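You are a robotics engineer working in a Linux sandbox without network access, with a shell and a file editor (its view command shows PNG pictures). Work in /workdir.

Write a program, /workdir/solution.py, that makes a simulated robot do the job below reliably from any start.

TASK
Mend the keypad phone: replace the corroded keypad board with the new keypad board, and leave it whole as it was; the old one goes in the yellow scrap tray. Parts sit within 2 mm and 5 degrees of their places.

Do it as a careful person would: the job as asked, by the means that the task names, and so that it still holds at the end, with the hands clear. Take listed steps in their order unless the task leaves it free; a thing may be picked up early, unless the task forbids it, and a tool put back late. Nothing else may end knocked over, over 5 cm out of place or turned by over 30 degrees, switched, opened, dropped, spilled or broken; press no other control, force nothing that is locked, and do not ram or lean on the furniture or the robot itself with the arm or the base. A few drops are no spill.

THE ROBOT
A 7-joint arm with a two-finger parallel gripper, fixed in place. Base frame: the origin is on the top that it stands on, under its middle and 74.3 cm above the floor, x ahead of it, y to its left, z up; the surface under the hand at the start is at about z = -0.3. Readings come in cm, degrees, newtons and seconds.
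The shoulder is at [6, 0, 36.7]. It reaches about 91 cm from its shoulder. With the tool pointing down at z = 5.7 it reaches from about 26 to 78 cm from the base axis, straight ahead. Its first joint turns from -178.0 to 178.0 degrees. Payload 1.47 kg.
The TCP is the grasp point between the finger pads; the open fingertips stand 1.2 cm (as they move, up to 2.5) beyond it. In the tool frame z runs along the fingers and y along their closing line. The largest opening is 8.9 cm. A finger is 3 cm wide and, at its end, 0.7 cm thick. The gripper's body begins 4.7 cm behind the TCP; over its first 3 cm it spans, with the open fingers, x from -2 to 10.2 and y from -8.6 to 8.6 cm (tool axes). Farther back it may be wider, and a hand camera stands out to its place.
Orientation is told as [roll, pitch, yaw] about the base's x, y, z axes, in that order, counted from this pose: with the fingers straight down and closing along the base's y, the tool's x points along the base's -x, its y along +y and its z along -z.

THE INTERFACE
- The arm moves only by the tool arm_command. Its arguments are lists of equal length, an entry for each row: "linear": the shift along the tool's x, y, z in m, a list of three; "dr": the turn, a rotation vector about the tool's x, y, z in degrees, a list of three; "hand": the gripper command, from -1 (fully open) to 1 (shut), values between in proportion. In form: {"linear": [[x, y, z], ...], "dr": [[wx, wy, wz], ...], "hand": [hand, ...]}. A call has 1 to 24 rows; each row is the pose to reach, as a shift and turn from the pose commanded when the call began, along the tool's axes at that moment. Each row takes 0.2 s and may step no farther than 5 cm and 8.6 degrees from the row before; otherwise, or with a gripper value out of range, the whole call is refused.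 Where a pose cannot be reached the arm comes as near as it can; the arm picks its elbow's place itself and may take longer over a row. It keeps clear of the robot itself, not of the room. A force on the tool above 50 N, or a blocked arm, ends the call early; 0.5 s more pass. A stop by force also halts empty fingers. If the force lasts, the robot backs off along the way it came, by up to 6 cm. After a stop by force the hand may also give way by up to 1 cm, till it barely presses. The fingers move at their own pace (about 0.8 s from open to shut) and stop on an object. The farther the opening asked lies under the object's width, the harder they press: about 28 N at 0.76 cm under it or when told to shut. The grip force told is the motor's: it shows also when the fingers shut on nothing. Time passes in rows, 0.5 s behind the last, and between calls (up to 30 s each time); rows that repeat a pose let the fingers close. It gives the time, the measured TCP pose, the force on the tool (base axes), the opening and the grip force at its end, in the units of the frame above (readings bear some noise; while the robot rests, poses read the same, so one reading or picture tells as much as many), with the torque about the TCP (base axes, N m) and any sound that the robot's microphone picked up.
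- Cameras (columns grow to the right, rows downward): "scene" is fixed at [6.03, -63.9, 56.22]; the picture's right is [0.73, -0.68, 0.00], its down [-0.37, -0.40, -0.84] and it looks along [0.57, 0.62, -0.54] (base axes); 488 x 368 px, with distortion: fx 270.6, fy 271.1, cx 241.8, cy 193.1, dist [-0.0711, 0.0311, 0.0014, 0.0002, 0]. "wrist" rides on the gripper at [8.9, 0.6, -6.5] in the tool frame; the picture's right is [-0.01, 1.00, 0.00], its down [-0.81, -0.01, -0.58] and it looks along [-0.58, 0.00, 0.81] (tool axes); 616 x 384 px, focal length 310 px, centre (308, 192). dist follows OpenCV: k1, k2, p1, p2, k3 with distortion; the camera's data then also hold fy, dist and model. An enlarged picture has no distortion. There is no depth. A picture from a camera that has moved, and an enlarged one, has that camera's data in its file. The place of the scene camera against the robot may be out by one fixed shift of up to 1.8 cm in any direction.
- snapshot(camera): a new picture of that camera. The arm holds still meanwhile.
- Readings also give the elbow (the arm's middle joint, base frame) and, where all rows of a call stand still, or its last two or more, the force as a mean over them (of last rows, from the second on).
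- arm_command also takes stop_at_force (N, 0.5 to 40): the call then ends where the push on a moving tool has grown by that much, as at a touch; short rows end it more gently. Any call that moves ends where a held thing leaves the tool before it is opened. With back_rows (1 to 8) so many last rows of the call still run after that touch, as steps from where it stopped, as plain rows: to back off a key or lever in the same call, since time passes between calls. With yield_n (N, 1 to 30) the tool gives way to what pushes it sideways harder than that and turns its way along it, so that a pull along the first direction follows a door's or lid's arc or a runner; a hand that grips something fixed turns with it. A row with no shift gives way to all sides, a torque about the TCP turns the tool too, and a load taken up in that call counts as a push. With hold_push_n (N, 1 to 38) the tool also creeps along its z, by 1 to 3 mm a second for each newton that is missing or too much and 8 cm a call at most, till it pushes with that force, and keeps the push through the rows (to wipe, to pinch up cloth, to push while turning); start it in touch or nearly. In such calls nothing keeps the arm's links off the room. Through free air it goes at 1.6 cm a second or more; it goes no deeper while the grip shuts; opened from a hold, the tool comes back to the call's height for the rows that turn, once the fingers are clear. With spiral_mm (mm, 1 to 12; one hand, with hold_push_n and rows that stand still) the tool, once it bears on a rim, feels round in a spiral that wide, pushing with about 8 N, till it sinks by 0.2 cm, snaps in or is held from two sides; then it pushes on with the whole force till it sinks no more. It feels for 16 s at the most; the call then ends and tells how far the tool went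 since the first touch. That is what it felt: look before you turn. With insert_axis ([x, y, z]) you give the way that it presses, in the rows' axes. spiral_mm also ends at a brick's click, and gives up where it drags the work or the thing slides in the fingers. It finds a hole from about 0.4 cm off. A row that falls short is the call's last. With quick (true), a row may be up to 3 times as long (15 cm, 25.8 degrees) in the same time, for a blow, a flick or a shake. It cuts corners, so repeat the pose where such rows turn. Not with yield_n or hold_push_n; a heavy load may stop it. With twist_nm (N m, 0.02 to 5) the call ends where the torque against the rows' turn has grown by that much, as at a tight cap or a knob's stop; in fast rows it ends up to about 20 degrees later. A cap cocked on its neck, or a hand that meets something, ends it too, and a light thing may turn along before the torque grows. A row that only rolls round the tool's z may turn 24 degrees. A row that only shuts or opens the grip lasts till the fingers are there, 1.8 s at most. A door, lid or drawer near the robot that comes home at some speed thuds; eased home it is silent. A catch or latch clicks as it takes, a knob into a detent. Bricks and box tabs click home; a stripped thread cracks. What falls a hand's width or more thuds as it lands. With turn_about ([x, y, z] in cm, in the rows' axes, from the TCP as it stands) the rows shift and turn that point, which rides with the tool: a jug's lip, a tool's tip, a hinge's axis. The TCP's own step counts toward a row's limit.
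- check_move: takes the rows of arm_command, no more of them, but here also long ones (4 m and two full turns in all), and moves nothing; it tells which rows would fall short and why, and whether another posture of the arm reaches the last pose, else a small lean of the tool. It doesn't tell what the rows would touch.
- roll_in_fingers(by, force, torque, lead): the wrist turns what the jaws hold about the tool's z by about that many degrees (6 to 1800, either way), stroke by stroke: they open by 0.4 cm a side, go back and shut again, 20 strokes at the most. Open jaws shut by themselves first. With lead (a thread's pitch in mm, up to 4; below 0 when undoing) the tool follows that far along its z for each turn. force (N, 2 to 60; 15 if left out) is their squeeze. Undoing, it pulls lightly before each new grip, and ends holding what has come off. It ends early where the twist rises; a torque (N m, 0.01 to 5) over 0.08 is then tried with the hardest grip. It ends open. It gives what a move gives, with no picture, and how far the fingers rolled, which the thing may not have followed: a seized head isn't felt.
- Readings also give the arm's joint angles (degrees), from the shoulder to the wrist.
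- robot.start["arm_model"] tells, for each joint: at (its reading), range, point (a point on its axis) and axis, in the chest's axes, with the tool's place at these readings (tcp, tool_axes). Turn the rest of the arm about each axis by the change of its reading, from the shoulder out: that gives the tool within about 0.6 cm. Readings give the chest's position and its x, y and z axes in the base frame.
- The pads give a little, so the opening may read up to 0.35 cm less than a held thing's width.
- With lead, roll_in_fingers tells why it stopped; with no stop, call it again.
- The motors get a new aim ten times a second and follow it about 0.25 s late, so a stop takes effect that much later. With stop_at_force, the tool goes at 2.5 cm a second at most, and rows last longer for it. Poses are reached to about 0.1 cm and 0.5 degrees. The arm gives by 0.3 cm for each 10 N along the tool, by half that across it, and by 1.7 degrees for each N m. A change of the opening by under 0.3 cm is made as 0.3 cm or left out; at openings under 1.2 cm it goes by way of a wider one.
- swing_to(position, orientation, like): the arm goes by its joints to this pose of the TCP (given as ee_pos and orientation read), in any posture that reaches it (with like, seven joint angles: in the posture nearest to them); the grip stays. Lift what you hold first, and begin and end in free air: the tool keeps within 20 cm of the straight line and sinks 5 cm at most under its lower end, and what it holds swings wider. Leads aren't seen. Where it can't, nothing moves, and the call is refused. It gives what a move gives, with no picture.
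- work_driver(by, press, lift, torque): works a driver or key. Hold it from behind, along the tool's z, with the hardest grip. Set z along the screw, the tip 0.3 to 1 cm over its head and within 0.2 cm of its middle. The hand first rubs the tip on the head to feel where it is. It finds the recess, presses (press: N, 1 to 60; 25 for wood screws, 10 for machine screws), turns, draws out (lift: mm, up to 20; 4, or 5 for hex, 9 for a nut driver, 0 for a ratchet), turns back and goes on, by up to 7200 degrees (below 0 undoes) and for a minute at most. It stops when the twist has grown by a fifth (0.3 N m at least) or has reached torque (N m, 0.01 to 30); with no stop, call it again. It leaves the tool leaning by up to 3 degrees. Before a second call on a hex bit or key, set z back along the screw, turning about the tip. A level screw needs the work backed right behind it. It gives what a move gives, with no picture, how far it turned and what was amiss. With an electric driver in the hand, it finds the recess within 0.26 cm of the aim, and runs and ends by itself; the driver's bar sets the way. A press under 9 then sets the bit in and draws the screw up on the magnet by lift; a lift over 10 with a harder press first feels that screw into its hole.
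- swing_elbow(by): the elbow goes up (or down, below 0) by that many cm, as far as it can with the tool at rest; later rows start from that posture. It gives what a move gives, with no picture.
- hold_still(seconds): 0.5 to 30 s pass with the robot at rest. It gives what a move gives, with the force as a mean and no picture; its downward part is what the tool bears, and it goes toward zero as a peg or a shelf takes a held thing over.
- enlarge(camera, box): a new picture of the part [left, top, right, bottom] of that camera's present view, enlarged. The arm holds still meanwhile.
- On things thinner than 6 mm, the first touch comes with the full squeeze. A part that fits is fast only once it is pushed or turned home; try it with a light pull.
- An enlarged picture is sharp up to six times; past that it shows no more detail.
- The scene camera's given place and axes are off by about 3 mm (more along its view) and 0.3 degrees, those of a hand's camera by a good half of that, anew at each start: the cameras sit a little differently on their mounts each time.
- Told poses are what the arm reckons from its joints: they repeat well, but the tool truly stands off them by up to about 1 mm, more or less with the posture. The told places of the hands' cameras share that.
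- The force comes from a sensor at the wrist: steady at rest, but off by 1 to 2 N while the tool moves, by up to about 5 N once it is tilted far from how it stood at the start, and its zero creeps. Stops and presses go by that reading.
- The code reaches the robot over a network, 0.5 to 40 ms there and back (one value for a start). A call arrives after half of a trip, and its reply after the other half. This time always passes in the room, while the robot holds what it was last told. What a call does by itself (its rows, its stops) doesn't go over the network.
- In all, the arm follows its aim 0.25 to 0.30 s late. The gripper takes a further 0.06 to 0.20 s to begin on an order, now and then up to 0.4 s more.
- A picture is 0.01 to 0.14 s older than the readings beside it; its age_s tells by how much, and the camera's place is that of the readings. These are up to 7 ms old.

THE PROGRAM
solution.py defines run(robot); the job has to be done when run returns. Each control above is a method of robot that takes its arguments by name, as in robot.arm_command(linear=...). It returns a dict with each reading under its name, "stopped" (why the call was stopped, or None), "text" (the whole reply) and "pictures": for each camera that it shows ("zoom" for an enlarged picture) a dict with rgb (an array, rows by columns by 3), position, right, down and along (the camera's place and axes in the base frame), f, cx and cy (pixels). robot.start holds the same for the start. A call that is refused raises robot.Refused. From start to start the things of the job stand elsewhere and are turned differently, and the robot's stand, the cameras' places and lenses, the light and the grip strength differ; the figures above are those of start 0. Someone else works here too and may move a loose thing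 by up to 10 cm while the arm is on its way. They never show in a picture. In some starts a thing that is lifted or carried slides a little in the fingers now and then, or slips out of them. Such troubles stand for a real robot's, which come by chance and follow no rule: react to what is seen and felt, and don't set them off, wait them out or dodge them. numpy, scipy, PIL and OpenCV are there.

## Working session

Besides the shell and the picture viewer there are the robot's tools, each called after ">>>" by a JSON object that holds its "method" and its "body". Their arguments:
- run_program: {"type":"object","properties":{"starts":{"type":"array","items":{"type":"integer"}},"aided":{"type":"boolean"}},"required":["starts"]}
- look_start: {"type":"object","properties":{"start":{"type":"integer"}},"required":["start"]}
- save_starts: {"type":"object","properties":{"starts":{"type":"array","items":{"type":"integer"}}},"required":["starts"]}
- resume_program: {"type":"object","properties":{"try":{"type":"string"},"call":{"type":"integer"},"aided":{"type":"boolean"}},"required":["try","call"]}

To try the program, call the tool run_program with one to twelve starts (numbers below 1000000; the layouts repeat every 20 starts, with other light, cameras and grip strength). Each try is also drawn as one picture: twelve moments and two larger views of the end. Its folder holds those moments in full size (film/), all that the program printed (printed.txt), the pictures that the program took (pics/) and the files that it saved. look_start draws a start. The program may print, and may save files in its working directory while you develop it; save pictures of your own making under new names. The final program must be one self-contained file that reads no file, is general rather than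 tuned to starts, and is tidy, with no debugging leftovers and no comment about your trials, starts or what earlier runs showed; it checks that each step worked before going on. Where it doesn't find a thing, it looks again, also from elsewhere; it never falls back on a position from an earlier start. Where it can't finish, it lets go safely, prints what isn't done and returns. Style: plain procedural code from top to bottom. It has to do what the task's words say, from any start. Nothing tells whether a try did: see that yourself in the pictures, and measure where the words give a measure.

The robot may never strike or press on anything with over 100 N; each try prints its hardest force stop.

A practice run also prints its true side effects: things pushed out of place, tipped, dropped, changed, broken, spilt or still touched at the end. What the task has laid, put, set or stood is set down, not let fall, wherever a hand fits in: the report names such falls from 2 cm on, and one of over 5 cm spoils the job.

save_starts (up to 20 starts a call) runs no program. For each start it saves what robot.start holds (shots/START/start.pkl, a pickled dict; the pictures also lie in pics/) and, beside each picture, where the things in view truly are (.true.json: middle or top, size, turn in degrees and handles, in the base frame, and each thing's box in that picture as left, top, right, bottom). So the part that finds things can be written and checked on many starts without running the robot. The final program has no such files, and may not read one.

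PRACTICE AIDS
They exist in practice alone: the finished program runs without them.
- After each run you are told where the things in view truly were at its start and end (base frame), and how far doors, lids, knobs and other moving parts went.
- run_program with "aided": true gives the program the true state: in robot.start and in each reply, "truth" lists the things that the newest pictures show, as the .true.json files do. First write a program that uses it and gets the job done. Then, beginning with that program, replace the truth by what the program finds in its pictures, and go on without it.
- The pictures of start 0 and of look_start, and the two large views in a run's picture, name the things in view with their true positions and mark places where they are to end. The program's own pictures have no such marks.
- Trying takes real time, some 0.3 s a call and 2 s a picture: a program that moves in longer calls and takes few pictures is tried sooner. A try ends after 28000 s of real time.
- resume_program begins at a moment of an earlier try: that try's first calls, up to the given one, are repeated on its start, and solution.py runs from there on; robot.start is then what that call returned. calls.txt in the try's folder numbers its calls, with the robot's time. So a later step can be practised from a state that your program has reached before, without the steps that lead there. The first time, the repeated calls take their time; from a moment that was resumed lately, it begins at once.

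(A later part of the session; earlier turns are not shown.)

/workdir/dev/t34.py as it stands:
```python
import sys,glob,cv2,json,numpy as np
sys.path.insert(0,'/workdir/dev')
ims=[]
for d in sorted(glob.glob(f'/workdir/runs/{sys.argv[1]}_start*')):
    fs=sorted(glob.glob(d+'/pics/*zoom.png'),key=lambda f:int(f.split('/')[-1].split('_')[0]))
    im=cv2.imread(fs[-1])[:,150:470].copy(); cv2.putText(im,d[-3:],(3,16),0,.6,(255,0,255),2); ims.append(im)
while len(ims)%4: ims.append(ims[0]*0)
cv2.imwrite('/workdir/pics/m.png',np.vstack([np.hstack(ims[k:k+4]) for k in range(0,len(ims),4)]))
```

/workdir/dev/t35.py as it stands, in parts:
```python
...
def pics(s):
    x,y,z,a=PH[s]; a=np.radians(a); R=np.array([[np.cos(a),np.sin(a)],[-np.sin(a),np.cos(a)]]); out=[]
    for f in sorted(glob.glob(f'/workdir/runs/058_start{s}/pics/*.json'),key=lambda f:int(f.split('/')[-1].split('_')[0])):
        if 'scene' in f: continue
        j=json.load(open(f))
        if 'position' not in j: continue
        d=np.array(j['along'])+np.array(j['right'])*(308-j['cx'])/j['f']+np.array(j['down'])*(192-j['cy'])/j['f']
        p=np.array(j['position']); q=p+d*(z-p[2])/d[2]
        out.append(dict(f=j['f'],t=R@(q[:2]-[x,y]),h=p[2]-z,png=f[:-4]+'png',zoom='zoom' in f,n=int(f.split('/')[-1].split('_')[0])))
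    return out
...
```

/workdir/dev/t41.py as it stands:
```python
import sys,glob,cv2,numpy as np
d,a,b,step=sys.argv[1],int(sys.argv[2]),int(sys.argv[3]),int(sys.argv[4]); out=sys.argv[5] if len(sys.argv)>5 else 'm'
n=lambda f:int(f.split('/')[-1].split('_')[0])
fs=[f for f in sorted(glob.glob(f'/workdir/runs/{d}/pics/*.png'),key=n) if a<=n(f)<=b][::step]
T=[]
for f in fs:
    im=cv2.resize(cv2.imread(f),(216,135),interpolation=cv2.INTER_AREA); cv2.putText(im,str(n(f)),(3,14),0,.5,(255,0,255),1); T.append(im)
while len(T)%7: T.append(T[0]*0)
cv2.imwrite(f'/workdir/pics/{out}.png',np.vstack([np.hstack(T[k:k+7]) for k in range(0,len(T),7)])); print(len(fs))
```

>>> {"method": "run_program", "body": {"starts": [802,803,804,806,809,810,811,813,815,817,818,819]}}

```text
start 802: the program ran to its end; ended at 1201 s after 965 calls; force stops 0; side effects: none; picture: runs/062_start802/film.png
truly, at the start (base frame, cm): new keypad board middle [31.5, -3.5, 1.1], turned -141.0 degrees; rubber keymat middle [42.3, 10.9, 2.7], turned -138.0 degrees; red front shell middle [44.5, 12.9, 2.3], turned -138.0 degrees; yellow scrap tray top [22.1, 6.6, 0.0], turned -116.0 degrees; keypad phone leaflet middle [62.1, -6.6, 12.8], turned -139.0 degrees; circuit board mat middle [33.8, -6.4, 0.2], turned -141.0 degrees; spare parts mat middle [59.3, 24.7, 0.2], turned -138.0 degrees; yellow scrap tray middle [22.1, 6.6, 0.8], turned -116.0 degrees
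truly, at the end (base frame, cm): rubber keymat middle [42.3, 10.9, 2.7], turned -139.0 degrees; red front shell middle [44.5, 12.9, 2.3], turned -139.0 degrees; corroded keypad board middle [22.0, 6.7, 0.3], turned -116.0 degrees; yellow scrap tray top [22.1, 6.6, 0.0], turned -116.0 degrees; circuit board mat middle [33.8, -6.4, 0.2], turned -141.0 degrees; yellow scrap tray middle [22.1, 6.6, 0.8], turned -116.0 degrees; keypad phone leaflet middle [62.1, -6.6, 12.8], turned -139.0 degrees; spare parts mat middle [59.3, 24.7, 0.2], turned -138.0 degrees; camera bezel middle [69.6, 34.4, 0.9], turned -138.0 degrees; copper heat plate middle [73.8, 29.2, 0.8], turned -138.0 degrees
The phone is mended and the corroded board is in the scrap tray.

start 803: the program ran to its end; ended at 1207 s after 944 calls; force stops 0; side effects: none; picture: runs/062_start803/film.png
truly, at the start (base frame, cm): new keypad board middle [35.0, 3.2, 1.0], turned -128.0 degrees; rubber keymat middle [44.7, 19.8, 2.4], turned -129.0 degrees; red front shell middle [46.4, 21.9, 2.0], turned -129.0 degrees; yellow scrap tray top [26.1, 23.4, -0.1], turned -117.0 degrees; yellow scrap tray middle [26.1, 23.4, 0.6], turned -117.0 degrees
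truly, at the end (base frame, cm): rubber keymat middle [44.7, 19.9, 2.3], turned -129.0 degrees; red front shell middle [46.4, 21.9, 2.0], turned -129.0 degrees; corroded keypad board middle [26.0, 23.4, 0.2], turned -117.0 degrees; yellow scrap tray top [26.0, 23.4, -0.1], turned -117.0 degrees; yellow scrap tray middle [26.0, 23.4, 0.6], turned -117.0 degrees; circuit board mat middle [38.0, 0.9, 0.2], turned -128.0 degrees; keypad phone leaflet middle [67.7, 4.7, 13.1], turned -129.0 degrees; spare parts mat middle [59.1, 36.1, 0.1], turned -129.0 degrees; camera bezel middle [67.5, 47.2, 1.0], turned -129.0 degrees; copper heat plate middle [72.1, 43.0, 0.9], turned -129.0 degrees; selfie camera middle [63.5, 50.8, 1.0], turned -129.0 degrees
The phone is mended and the corroded board is in the scrap tray.

start 804: the program ran to its end; ended at 1261 s after 910 calls; force stops 0; side effects: none; picture: runs/062_start804/film.png
truly, at the start (base frame, cm): new keypad board middle [68.7, 28.7, 0.9], turned -1.0 degrees; rubber keymat middle [48.3, 24.7, 2.4], turned -1.0 degrees; red front shell middle [45.6, 24.7, 2.1], turned -1.0 degrees; yellow scrap tray top [60.2, 16.4, 0.0], turned 10.0 degrees; yellow scrap tray middle [60.2, 16.4, 0.6], turned 10.0 degrees; spare parts mat middle [26.7, 26.1, 0.2], turned -1.0 degrees; circuit board mat middle [68.8, 32.4, 0.2], turned -1.0 degrees
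truly, at the end (base frame, cm): rubber keymat middle [48.3, 24.7, 2.4], turned -2.0 degrees; red front shell middle [45.6, 24.7, 2.1], turned -1.0 degrees; corroded keypad board middle [60.3, 16.3, 0.2], turned 10.0 degrees; yellow scrap tray top [60.2, 16.3, 0.0], turned 10.0 degrees; yellow scrap tray middle [60.2, 16.3, 0.7], turned 10.0 degrees; circuit board mat middle [68.8, 32.4, 0.2], turned -1.0 degrees; keypad phone leaflet middle [48.0, 52.2, 12.0], turned -1.0 degrees; spare parts mat middle [26.7, 26.1, 0.2], turned -1.0 degrees
The phone is mended and the corroded board is in the scrap tray.

start 806: the program ran to its end; ended at 1319 s after 1017 calls; force stops 0; side effects: none; picture: runs/062_start806/film.png
truly, at the start (base frame, cm): new keypad board middle [26.8, -6.6, 1.1], turned -139.0 degrees; rubber keymat middle [38.6, 6.6, 2.4], turned -140.0 degrees; red front shell middle [40.6, 8.3, 2.1], turned -140.0 degrees; yellow scrap tray top [25.9, 10.2, 0.0], turned -137.0 degrees; yellow scrap tray middle [25.9, 10.2, 0.7], turned -137.0 degrees; spare parts mat middle [55.7, 19.9, 0.2], turned -140.0 degrees; vibration motor middle [60.9, 39.4, 1.0], turned -140.0 degrees
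truly, at the end (base frame, cm): rubber keymat middle [38.6, 6.6, 2.4], turned -140.0 degrees; red front shell middle [40.6, 8.3, 2.1], turned -140.0 degrees; corroded keypad board middle [25.9, 10.3, 0.2], turned -137.0 degrees; yellow scrap tray top [25.9, 10.3, 0.0], turned -137.0 degrees; yellow scrap tray middle [25.9, 10.3, 0.7], turned -137.0 degrees; circuit board mat middle [29.1, -9.2, 0.2], turned -139.0 degrees; keypad phone leaflet middle [59.8, -10.9, 13.7], turned -140.0 degrees; spare parts mat middle [55.7, 19.9, 0.2], turned -140.0 degrees; camera bezel middle [66.1, 29.3, 0.9], turned -140.0 degrees; copper heat plate middle [70.1, 24.1, 0.8], turned -140.0 degrees
The phone is mended and the corroded board is in the scrap tray.

start 809: the program ran to its end; ended at 1160 s after 904 calls; force stops 0; side effects: none; picture: runs/062_start809/film.png
truly, at the start (base frame, cm): new keypad board middle [32.2, -7.2, 1.4], turned -137.0 degrees; rubber keymat middle [41.2, 6.9, 2.9], turned -137.0 degrees; red front shell middle [43.2, 8.8, 2.6], turned -137.0 degrees; yellow scrap tray top [24.6, 10.4, 0.4], turned -156.0 degrees; yellow scrap tray middle [24.6, 10.4, 1.1], turned -156.0 degrees; keypad phone leaflet middle [59.8, -12.7, 13.9], turned -135.0 degrees; circuit board mat middle [34.6, -9.7, 0.5], turned -137.0 degrees; spare parts mat middle [57.7, 21.2, 0.6], turned -137.0 degrees
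truly, at the end (base frame, cm): rubber keymat middle [41.2, 6.9, 2.9], turned -136.0 degrees; red front shell middle [43.2, 8.8, 2.6], turned -137.0 degrees; corroded keypad board middle [24.6, 10.3, 0.6], turned -156.0 degrees; yellow scrap tray top [24.6, 10.3, 0.4], turned -156.0 degrees; yellow scrap tray middle [24.6, 10.3, 1.1], turned -156.0 degrees; circuit board mat middle [34.6, -9.7, 0.5], turned -137.0 degrees; keypad phone leaflet middle [59.8, -12.7, 13.9], turned -135.0 degrees; spare parts mat middle [57.7, 21.2, 0.6], turned -137.0 degrees; camera bezel middle [67.6, 31.2, 1.3], turned -137.0 degrees; copper heat plate middle [71.9, 26.2, 1.3], turned -137.0 degrees
The phone is mended and the corroded board is in the scrap tray.

start 810: the program ran to its end; ended at 1202 s after 987 calls; force stops 0; side effects: none; picture: runs/062_start810/film.png
truly, at the start (base frame, cm): new keypad board middle [32.6, 2.7, 0.7], turned -127.0 degrees; rubber keymat middle [41.6, 17.3, 1.9], turned -130.0 degrees; red front shell middle [43.2, 19.3, 1.6], turned -130.0 degrees; yellow scrap tray top [20.7, 18.7, -0.4], turned -162.0 degrees; keypad phone leaflet middle [63.5, 2.7, 12.1], turned -129.0 degrees; circuit board mat middle [35.5, 0.5, -0.1], turned -127.0 degrees; spare parts mat middle [56.1, 33.3, -0.2], turned -130.0 degrees; yellow scrap tray middle [20.7, 18.7, 0.3], turned -162.0 degrees
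truly, at the end (base frame, cm): rubber keymat middle [41.6, 17.4, 1.9], turned -129.0 degrees; red front shell middle [43.2, 19.3, 1.6], turned -130.0 degrees; corroded keypad board middle [20.7, 18.8, -0.2], turned -163.0 degrees; yellow scrap tray top [20.7, 18.7, -0.4], turned -162.0 degrees; circuit board mat middle [35.5, 0.5, -0.1], turned -127.0 degrees; keypad phone leaflet middle [63.5, 2.7, 12.1], turned -129.0 degrees; yellow scrap tray middle [20.7, 18.7, 0.3], turned -162.0 degrees; spare parts mat middle [56.1, 33.3, -0.2], turned -130.0 degrees; camera bezel middle [64.7, 44.3, 0.6], turned -130.0 degrees; copper heat plate middle [69.0, 40.3, 0.6], turned -130.0 degrees
The phone is mended and the corroded board is in the scrap tray.

start 811: the program ran to its end; ended at 1163 s after 915 calls; force stops 0; side effects: none; picture: runs/062_start811/film.png
truly, at the start (base frame, cm): new keypad board middle [36.2, -2.9, 1.3], turned -141.0 degrees; rubber keymat middle [46.6, 13.1, 2.9], turned -134.0 degrees; red front shell middle [48.6, 15.1, 2.6], turned -134.0 degrees; yellow scrap tray top [32.9, 20.3, 0.3], turned -136.0 degrees; yellow scrap tray middle [32.9, 20.3, 1.1], turned -136.0 degrees
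truly, at the end (base frame, cm): rubber keymat middle [46.6, 13.1, 2.9], turned -134.0 degrees; red front shell middle [48.6, 15.1, 2.6], turned -134.0 degrees; corroded keypad board middle [33.0, 20.3, 0.6], turned -135.0 degrees; yellow scrap tray top [32.9, 20.3, 0.3], turned -136.0 degrees; yellow scrap tray middle [32.9, 20.3, 1.1], turned -136.0 degrees; circuit board mat middle [38.3, -5.5, 0.5], turned -141.0 degrees; spare parts mat middle [62.5, 28.1, 0.5], turned -134.0 degrees; keypad phone leaflet middle [74.0, 1.8, 14.0], turned -136.0 degrees; camera bezel middle [72.0, 38.6, 1.2], turned -134.0 degrees; copper heat plate middle [76.4, 33.9, 1.2], turned -134.0 degrees
The phone is mended and the corroded board is in the scrap tray.

start 813: the program ran to its end; ended at 1633 s after 1253 calls; force stops 0; side effects: none; picture: runs/062_start813/film.png
truly, at the start (base frame, cm): new keypad board middle [36.3, -1.9, 0.8], turned -138.0 degrees; rubber keymat middle [47.6, 17.2, 2.2], turned -131.0 degrees; red front shell middle [49.4, 19.3, 1.9], turned -131.0 degrees; yellow scrap tray top [27.5, 11.4, -0.3], turned -131.0 degrees; keypad phone leaflet middle [70.0, 1.3, 12.6], turned -131.0 degrees; circuit board mat middle [38.5, -4.4, 0.0], turned -138.0 degrees; yellow scrap tray middle [27.5, 11.4, 0.4], turned -131.0 degrees
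truly, at the end (base frame, cm): rubber keymat middle [47.7, 17.2, 2.2], turned -131.0 degrees; red front shell middle [49.4, 19.3, 1.9], turned -131.0 degrees; corroded keypad board middle [27.5, 11.4, 0.0], turned -131.0 degrees; yellow scrap tray top [27.5, 11.4, -0.3], turned -131.0 degrees; yellow scrap tray middle [27.5, 11.4, 0.4], turned -131.0 degrees; keypad phone leaflet middle [70.0, 1.3, 12.6], turned -131.0 degrees; circuit board mat middle [38.5, -4.4, 0.0], turned -138.0 degrees; spare parts mat middle [62.7, 32.9, 0.0], turned -131.0 degrees; camera bezel middle [71.8, 43.9, 0.5], turned -131.0 degrees
The phone is mended and the corroded board is in the scrap tray.

start 815: the program ran to its end; ended at 1317 s after 999 calls; force stops 0; side effects: none; picture: runs/062_start815/film.png
truly, at the start (base frame, cm): new keypad board middle [71.1, 22.1, 0.6], turned -3.0 degrees; rubber keymat middle [52.7, 21.5, 2.1], turned -7.0 degrees; red front shell middle [50.0, 21.8, 1.7], turned -7.0 degrees; yellow scrap tray top [69.0, 4.3, -0.4], turned -27.0 degrees; spare parts mat middle [31.3, 25.0, -0.2], turned -7.0 degrees; small parts mat middle [11.9, 27.2, -0.2], turned -7.0 degrees
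truly, at the end (base frame, cm): rubber keymat middle [52.7, 21.5, 2.0], turned -7.0 degrees; red front shell middle [50.0, 21.8, 1.7], turned -7.0 degrees; corroded keypad board middle [69.1, 4.2, -0.2], turned -27.0 degrees; yellow scrap tray top [69.0, 4.3, -0.4], turned -27.0 degrees; circuit board mat middle [71.2, 25.8, -0.2], turned -3.0 degrees; keypad phone leaflet middle [52.9, 48.4, 12.4], turned -8.0 degrees; yellow scrap tray middle [69.0, 4.3, 0.3], turned -27.0 degrees; spare parts mat middle [31.3, 25.0, -0.2], turned -7.0 degrees
The phone is mended and the corroded board is in the scrap tray.

start 817: the program ran to its end; ended at 1134 s after 896 calls; force stops 0; side effects: none; picture: runs/062_start817/film.png
truly, at the start (base frame, cm): new keypad board middle [38.5, -0.3, 0.5], turned -133.0 degrees; rubber keymat middle [47.8, 11.9, 1.9], turned -136.0 degrees; red front shell middle [49.7, 13.8, 1.6], turned -136.0 degrees; yellow scrap tray top [31.9, 19.5, -0.6], turned -118.0 degrees; keypad phone leaflet middle [64.2, -9.7, 12.8], turned -135.0 degrees; circuit board mat middle [41.0, -2.6, -0.4], turned -133.0 degrees; yellow scrap tray middle [31.9, 19.5, 0.1], turned -118.0 degrees
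truly, at the end (base frame, cm): rubber keymat middle [47.8, 11.9, 1.9], turned -136.0 degrees; red front shell middle [49.7, 13.8, 1.6], turned -136.0 degrees; corroded keypad board middle [31.9, 19.4, -0.3], turned -118.0 degrees; yellow scrap tray top [31.9, 19.5, -0.6], turned -118.0 degrees; circuit board mat middle [41.0, -2.6, -0.4], turned -133.0 degrees; yellow scrap tray middle [31.9, 19.5, 0.1], turned -118.0 degrees; keypad phone leaflet middle [64.2, -9.7, 12.8], turned -135.0 degrees; spare parts mat middle [64.2, 26.1, -0.4], turned -136.0 degrees; camera bezel middle [74.3, 36.4, 0.3], turned -136.0 degrees; copper heat plate middle [78.7, 31.3, 0.2], turned -136.0 degrees
The phone is mended and the corroded board is in the scrap tray.

start 818: the program ran to its end; ended at 1250 s after 987 calls; force stops 0; side effects: none; picture: runs/062_start818/film.png
truly, at the start (base frame, cm): new keypad board middle [29.7, -3.9, 1.3], turned -155.0 degrees; rubber keymat middle [47.3, 8.6, 2.8], turned -139.0 degrees; red front shell middle [49.5, 10.5, 2.5], turned -139.0 degrees; yellow scrap tray top [37.4, 16.3, 0.2], turned -125.0 degrees; keypad phone leaflet middle [66.9, -10.0, 12.2], turned -140.0 degrees; circuit board mat middle [31.2, -7.3, 0.4], turned -155.0 degrees
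truly, at the end (base frame, cm): rubber keymat middle [47.3, 8.6, 2.8], turned -139.0 degrees; red front shell middle [49.5, 10.5, 2.5], turned -139.0 degrees; corroded keypad board middle [37.4, 16.3, 0.4], turned -126.0 degrees; yellow scrap tray top [37.4, 16.3, 0.2], turned -125.0 degrees; yellow scrap tray middle [37.4, 16.3, 0.9], turned -125.0 degrees; keypad phone leaflet middle [66.9, -10.0, 12.2], turned -140.0 degrees; circuit board mat middle [31.2, -7.3, 0.4], turned -155.0 degrees; spare parts mat middle [64.5, 22.1, 0.4], turned -139.0 degrees; camera bezel middle [74.8, 31.5, 1.1], turned -139.0 degrees; copper heat plate middle [78.7, 26.5, 1.1], turned -139.0 degrees
The phone is mended and the corroded board is in the scrap tray.

start 819: the program ran to its end; ended at 1182 s after 914 calls; force stops 0; side effects: none; picture: runs/062_start819/film.png
truly, at the start (base frame, cm): new keypad board middle [31.7, -0.5, 1.2], turned -137.0 degrees; rubber keymat middle [42.9, 18.6, 2.8], turned -130.0 degrees; red front shell middle [44.8, 20.8, 2.4], turned -130.0 degrees; yellow scrap tray top [24.0, 25.1, 0.1], turned -165.0 degrees; keypad phone leaflet middle [66.8, 5.3, 13.3], turned -131.0 degrees; circuit board mat middle [34.0, -2.9, 0.3], turned -137.0 degrees; spare parts mat middle [57.8, 34.8, 0.3], turned -130.0 degrees; yellow scrap tray middle [24.0, 25.1, 0.9], turned -165.0 degrees
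truly, at the end (base frame, cm): rubber keymat middle [43.0, 18.6, 2.8], turned -130.0 degrees; red front shell middle [44.8, 20.8, 2.4], turned -130.0 degrees; corroded keypad board middle [23.9, 25.2, 0.4], turned -164.0 degrees; yellow scrap tray top [24.0, 25.1, 0.1], turned -165.0 degrees; yellow scrap tray middle [24.0, 25.1, 0.9], turned -165.0 degrees; keypad phone leaflet middle [66.8, 5.3, 13.3], turned -131.0 degrees; circuit board mat middle [34.0, -2.9, 0.3], turned -137.0 degrees; spare parts mat middle [57.8, 34.8, 0.3], turned -130.0 degrees; camera bezel middle [66.3, 45.6, 1.1], turned -130.0 degrees; copper heat plate middle [70.8, 41.5, 1.0], turned -130.0 degrees
The phone is mended and the corroded board is in the scrap tray.
```

```bash
cd /workdir && cmp solution.py dev/final_v8.py && cmp solution.py runs/062_start819/solution.py && echo "v8 in place"; sed -e 's/^PH=.*/PH={802:(44.5,12.9,2.3,-138),803:(46.4,21.9,2,-129),804:(45.6,24.7,2.1,-1),806:(40.6,8.3,2.1,-140),809:(43.2,8.8,2.6,-137),810:(43.2,19.3,1.6,-130),811:(48.6,15.1,2.6,-134),813:(49.4,19.3,1.9,-131),815:(50,21.8,1.7,-7),817:(49.7,13.8,1.6,-136),818:(49.5,10.5,2.5,-139),819:(44.8,20.8,2.4,-130)}/' -e 's/058_start/062_start/' dev/t35.py > dev/t42.py && python dev/t42.py && cp pics/m.png pics/m2.png && python dev/t34.py 062 && python -c "
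import cv2,numpy as np
a=cv2.imread('pics/m2.png'); b=cv2.imread('pics/m.png')
t=[cv2.resize(b[r*384:r*384+384,c*320:c*320+320],(218,262),interpolation=cv2.INTER_AREA) for r in range(3) for c in range(4)]
cv2.imwrite('pics/m3.png',np.vstack([a,np.hstack(t[:6]),np.hstack(t[6:])]))"; grep -n -E "open\(|truth|#D|log\(|pickle" solution.py
```

```text
v8 in place
802 overviews [404, 599]
803 overviews [405, 589]
804 overviews [429, 589]
806 overviews [0, 2, 577, 737]
809 overviews [395, 591]
810 overviews [434, 632, 729]
811 overviews [415, 604]
813 overviews [0, 2, 587, 775, 813, 848, 901]
815 overviews [404, 580]
817 overviews [405, 571]
818 overviews [471, 647]
819 overviews [416, 589]
892:    change = np.log((before.max(2) + 10) / (after.max(2) + 10))
```

View /workdir/pics/m3.png

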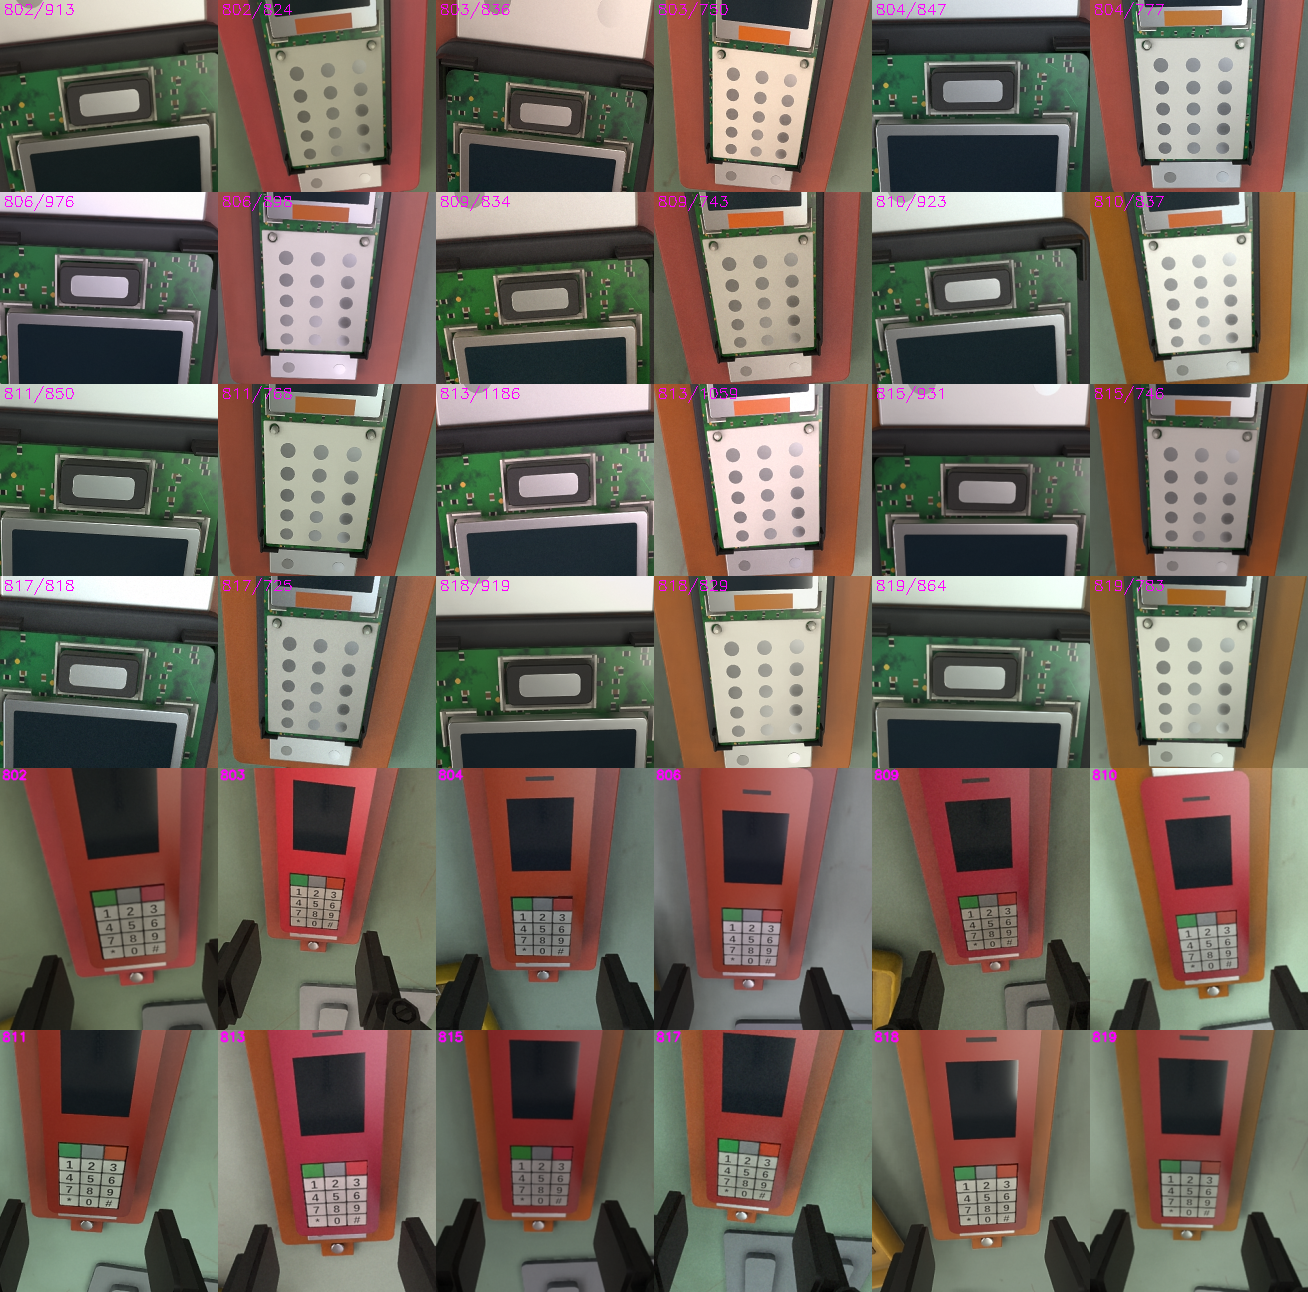

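```bash
cd /workdir && python dev/t41.py 062_start813 765 945 2 a; python dev/t41.py 062_start810 670 770 2 b; python dev/t41.py 062_start806 170 520 4 c; python dev/t41.py 062_start813 170 520 4 d; python -c "
import cv2,numpy as np
I=[]
for k in 'abcd': i=cv2.imread(f'pics/{k}.png'); I+=[i,np.full((8,i.shape[1],3),255,np.uint8)]
cv2.imwrite('pics/m.png',np.vstack(I))"
```

```text
29
12
12
11
```

View /workdir/pics/m.png

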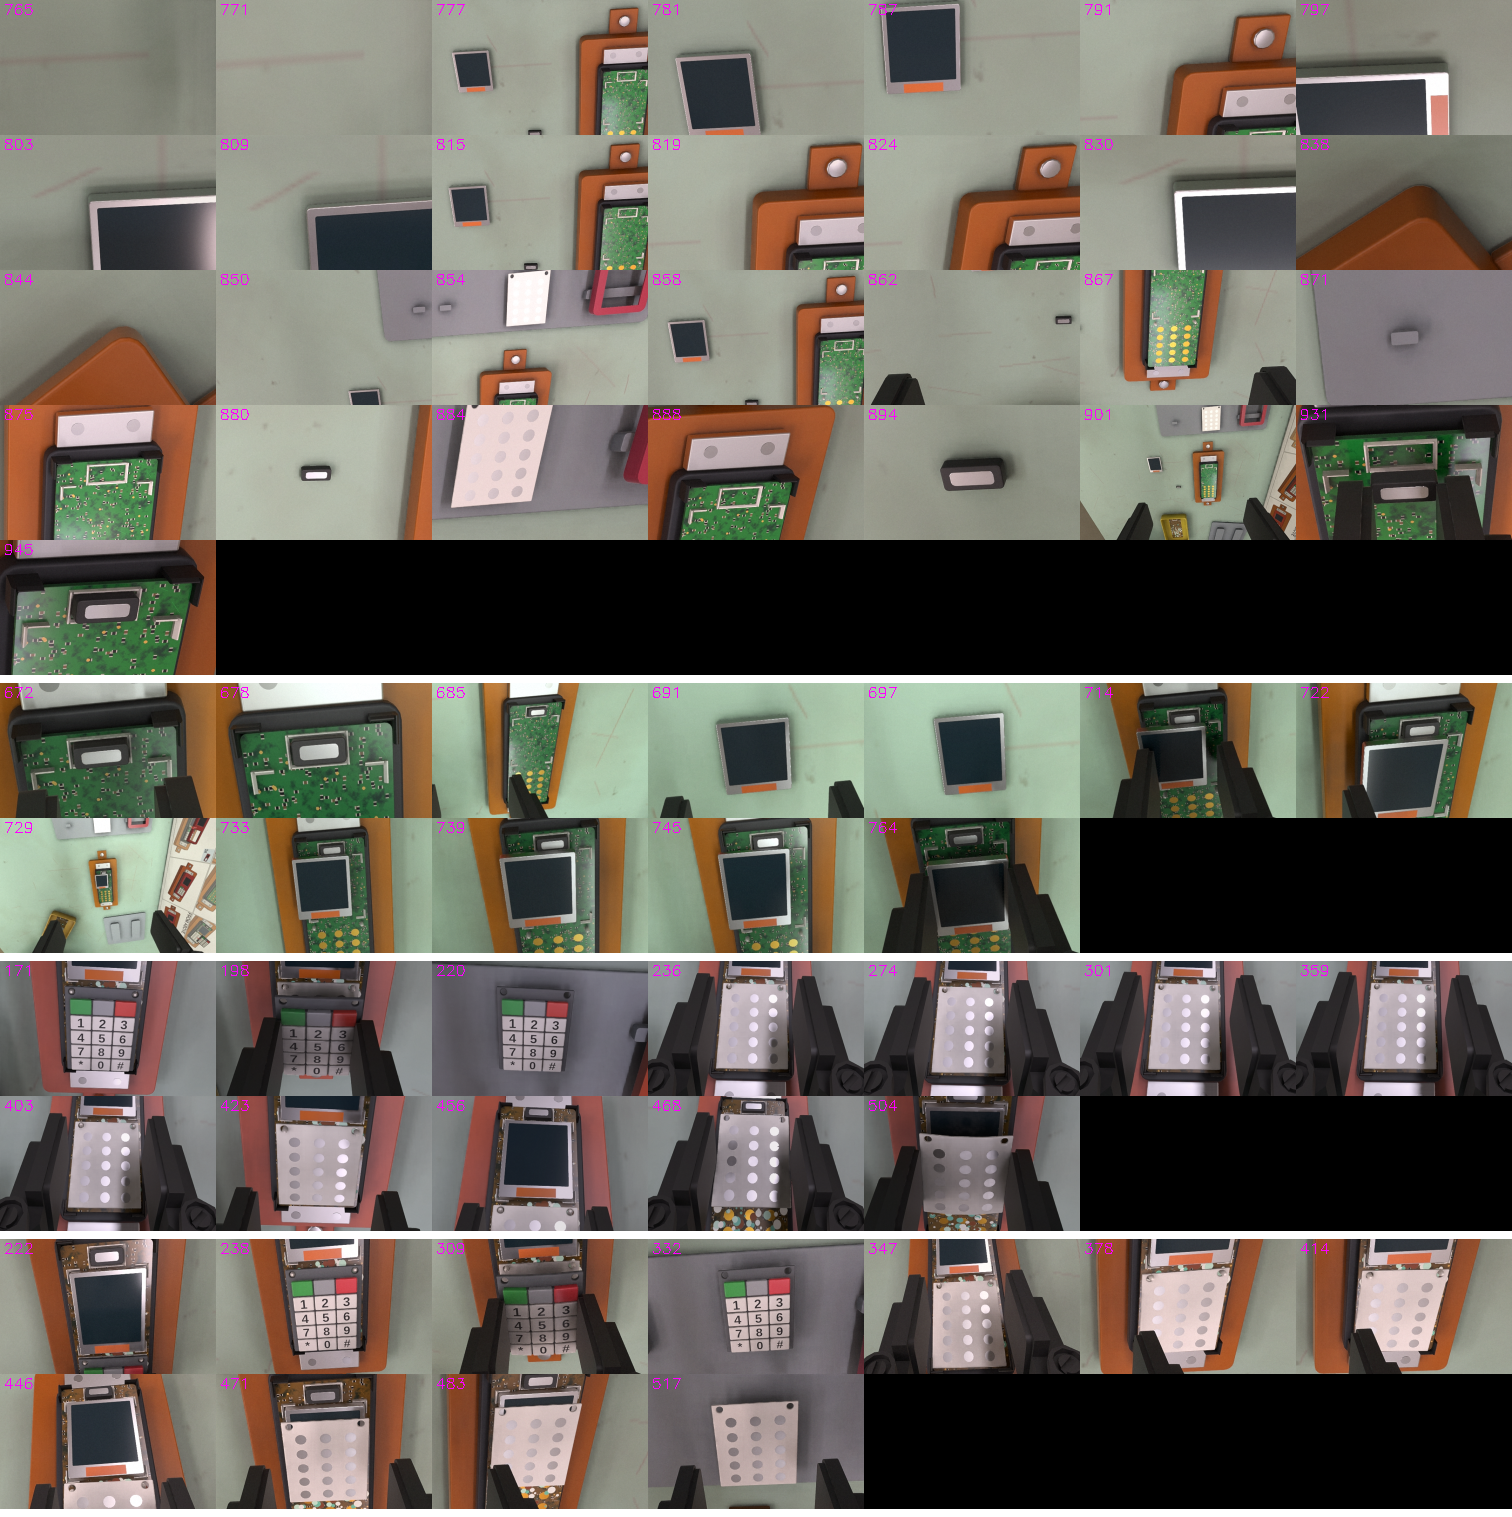

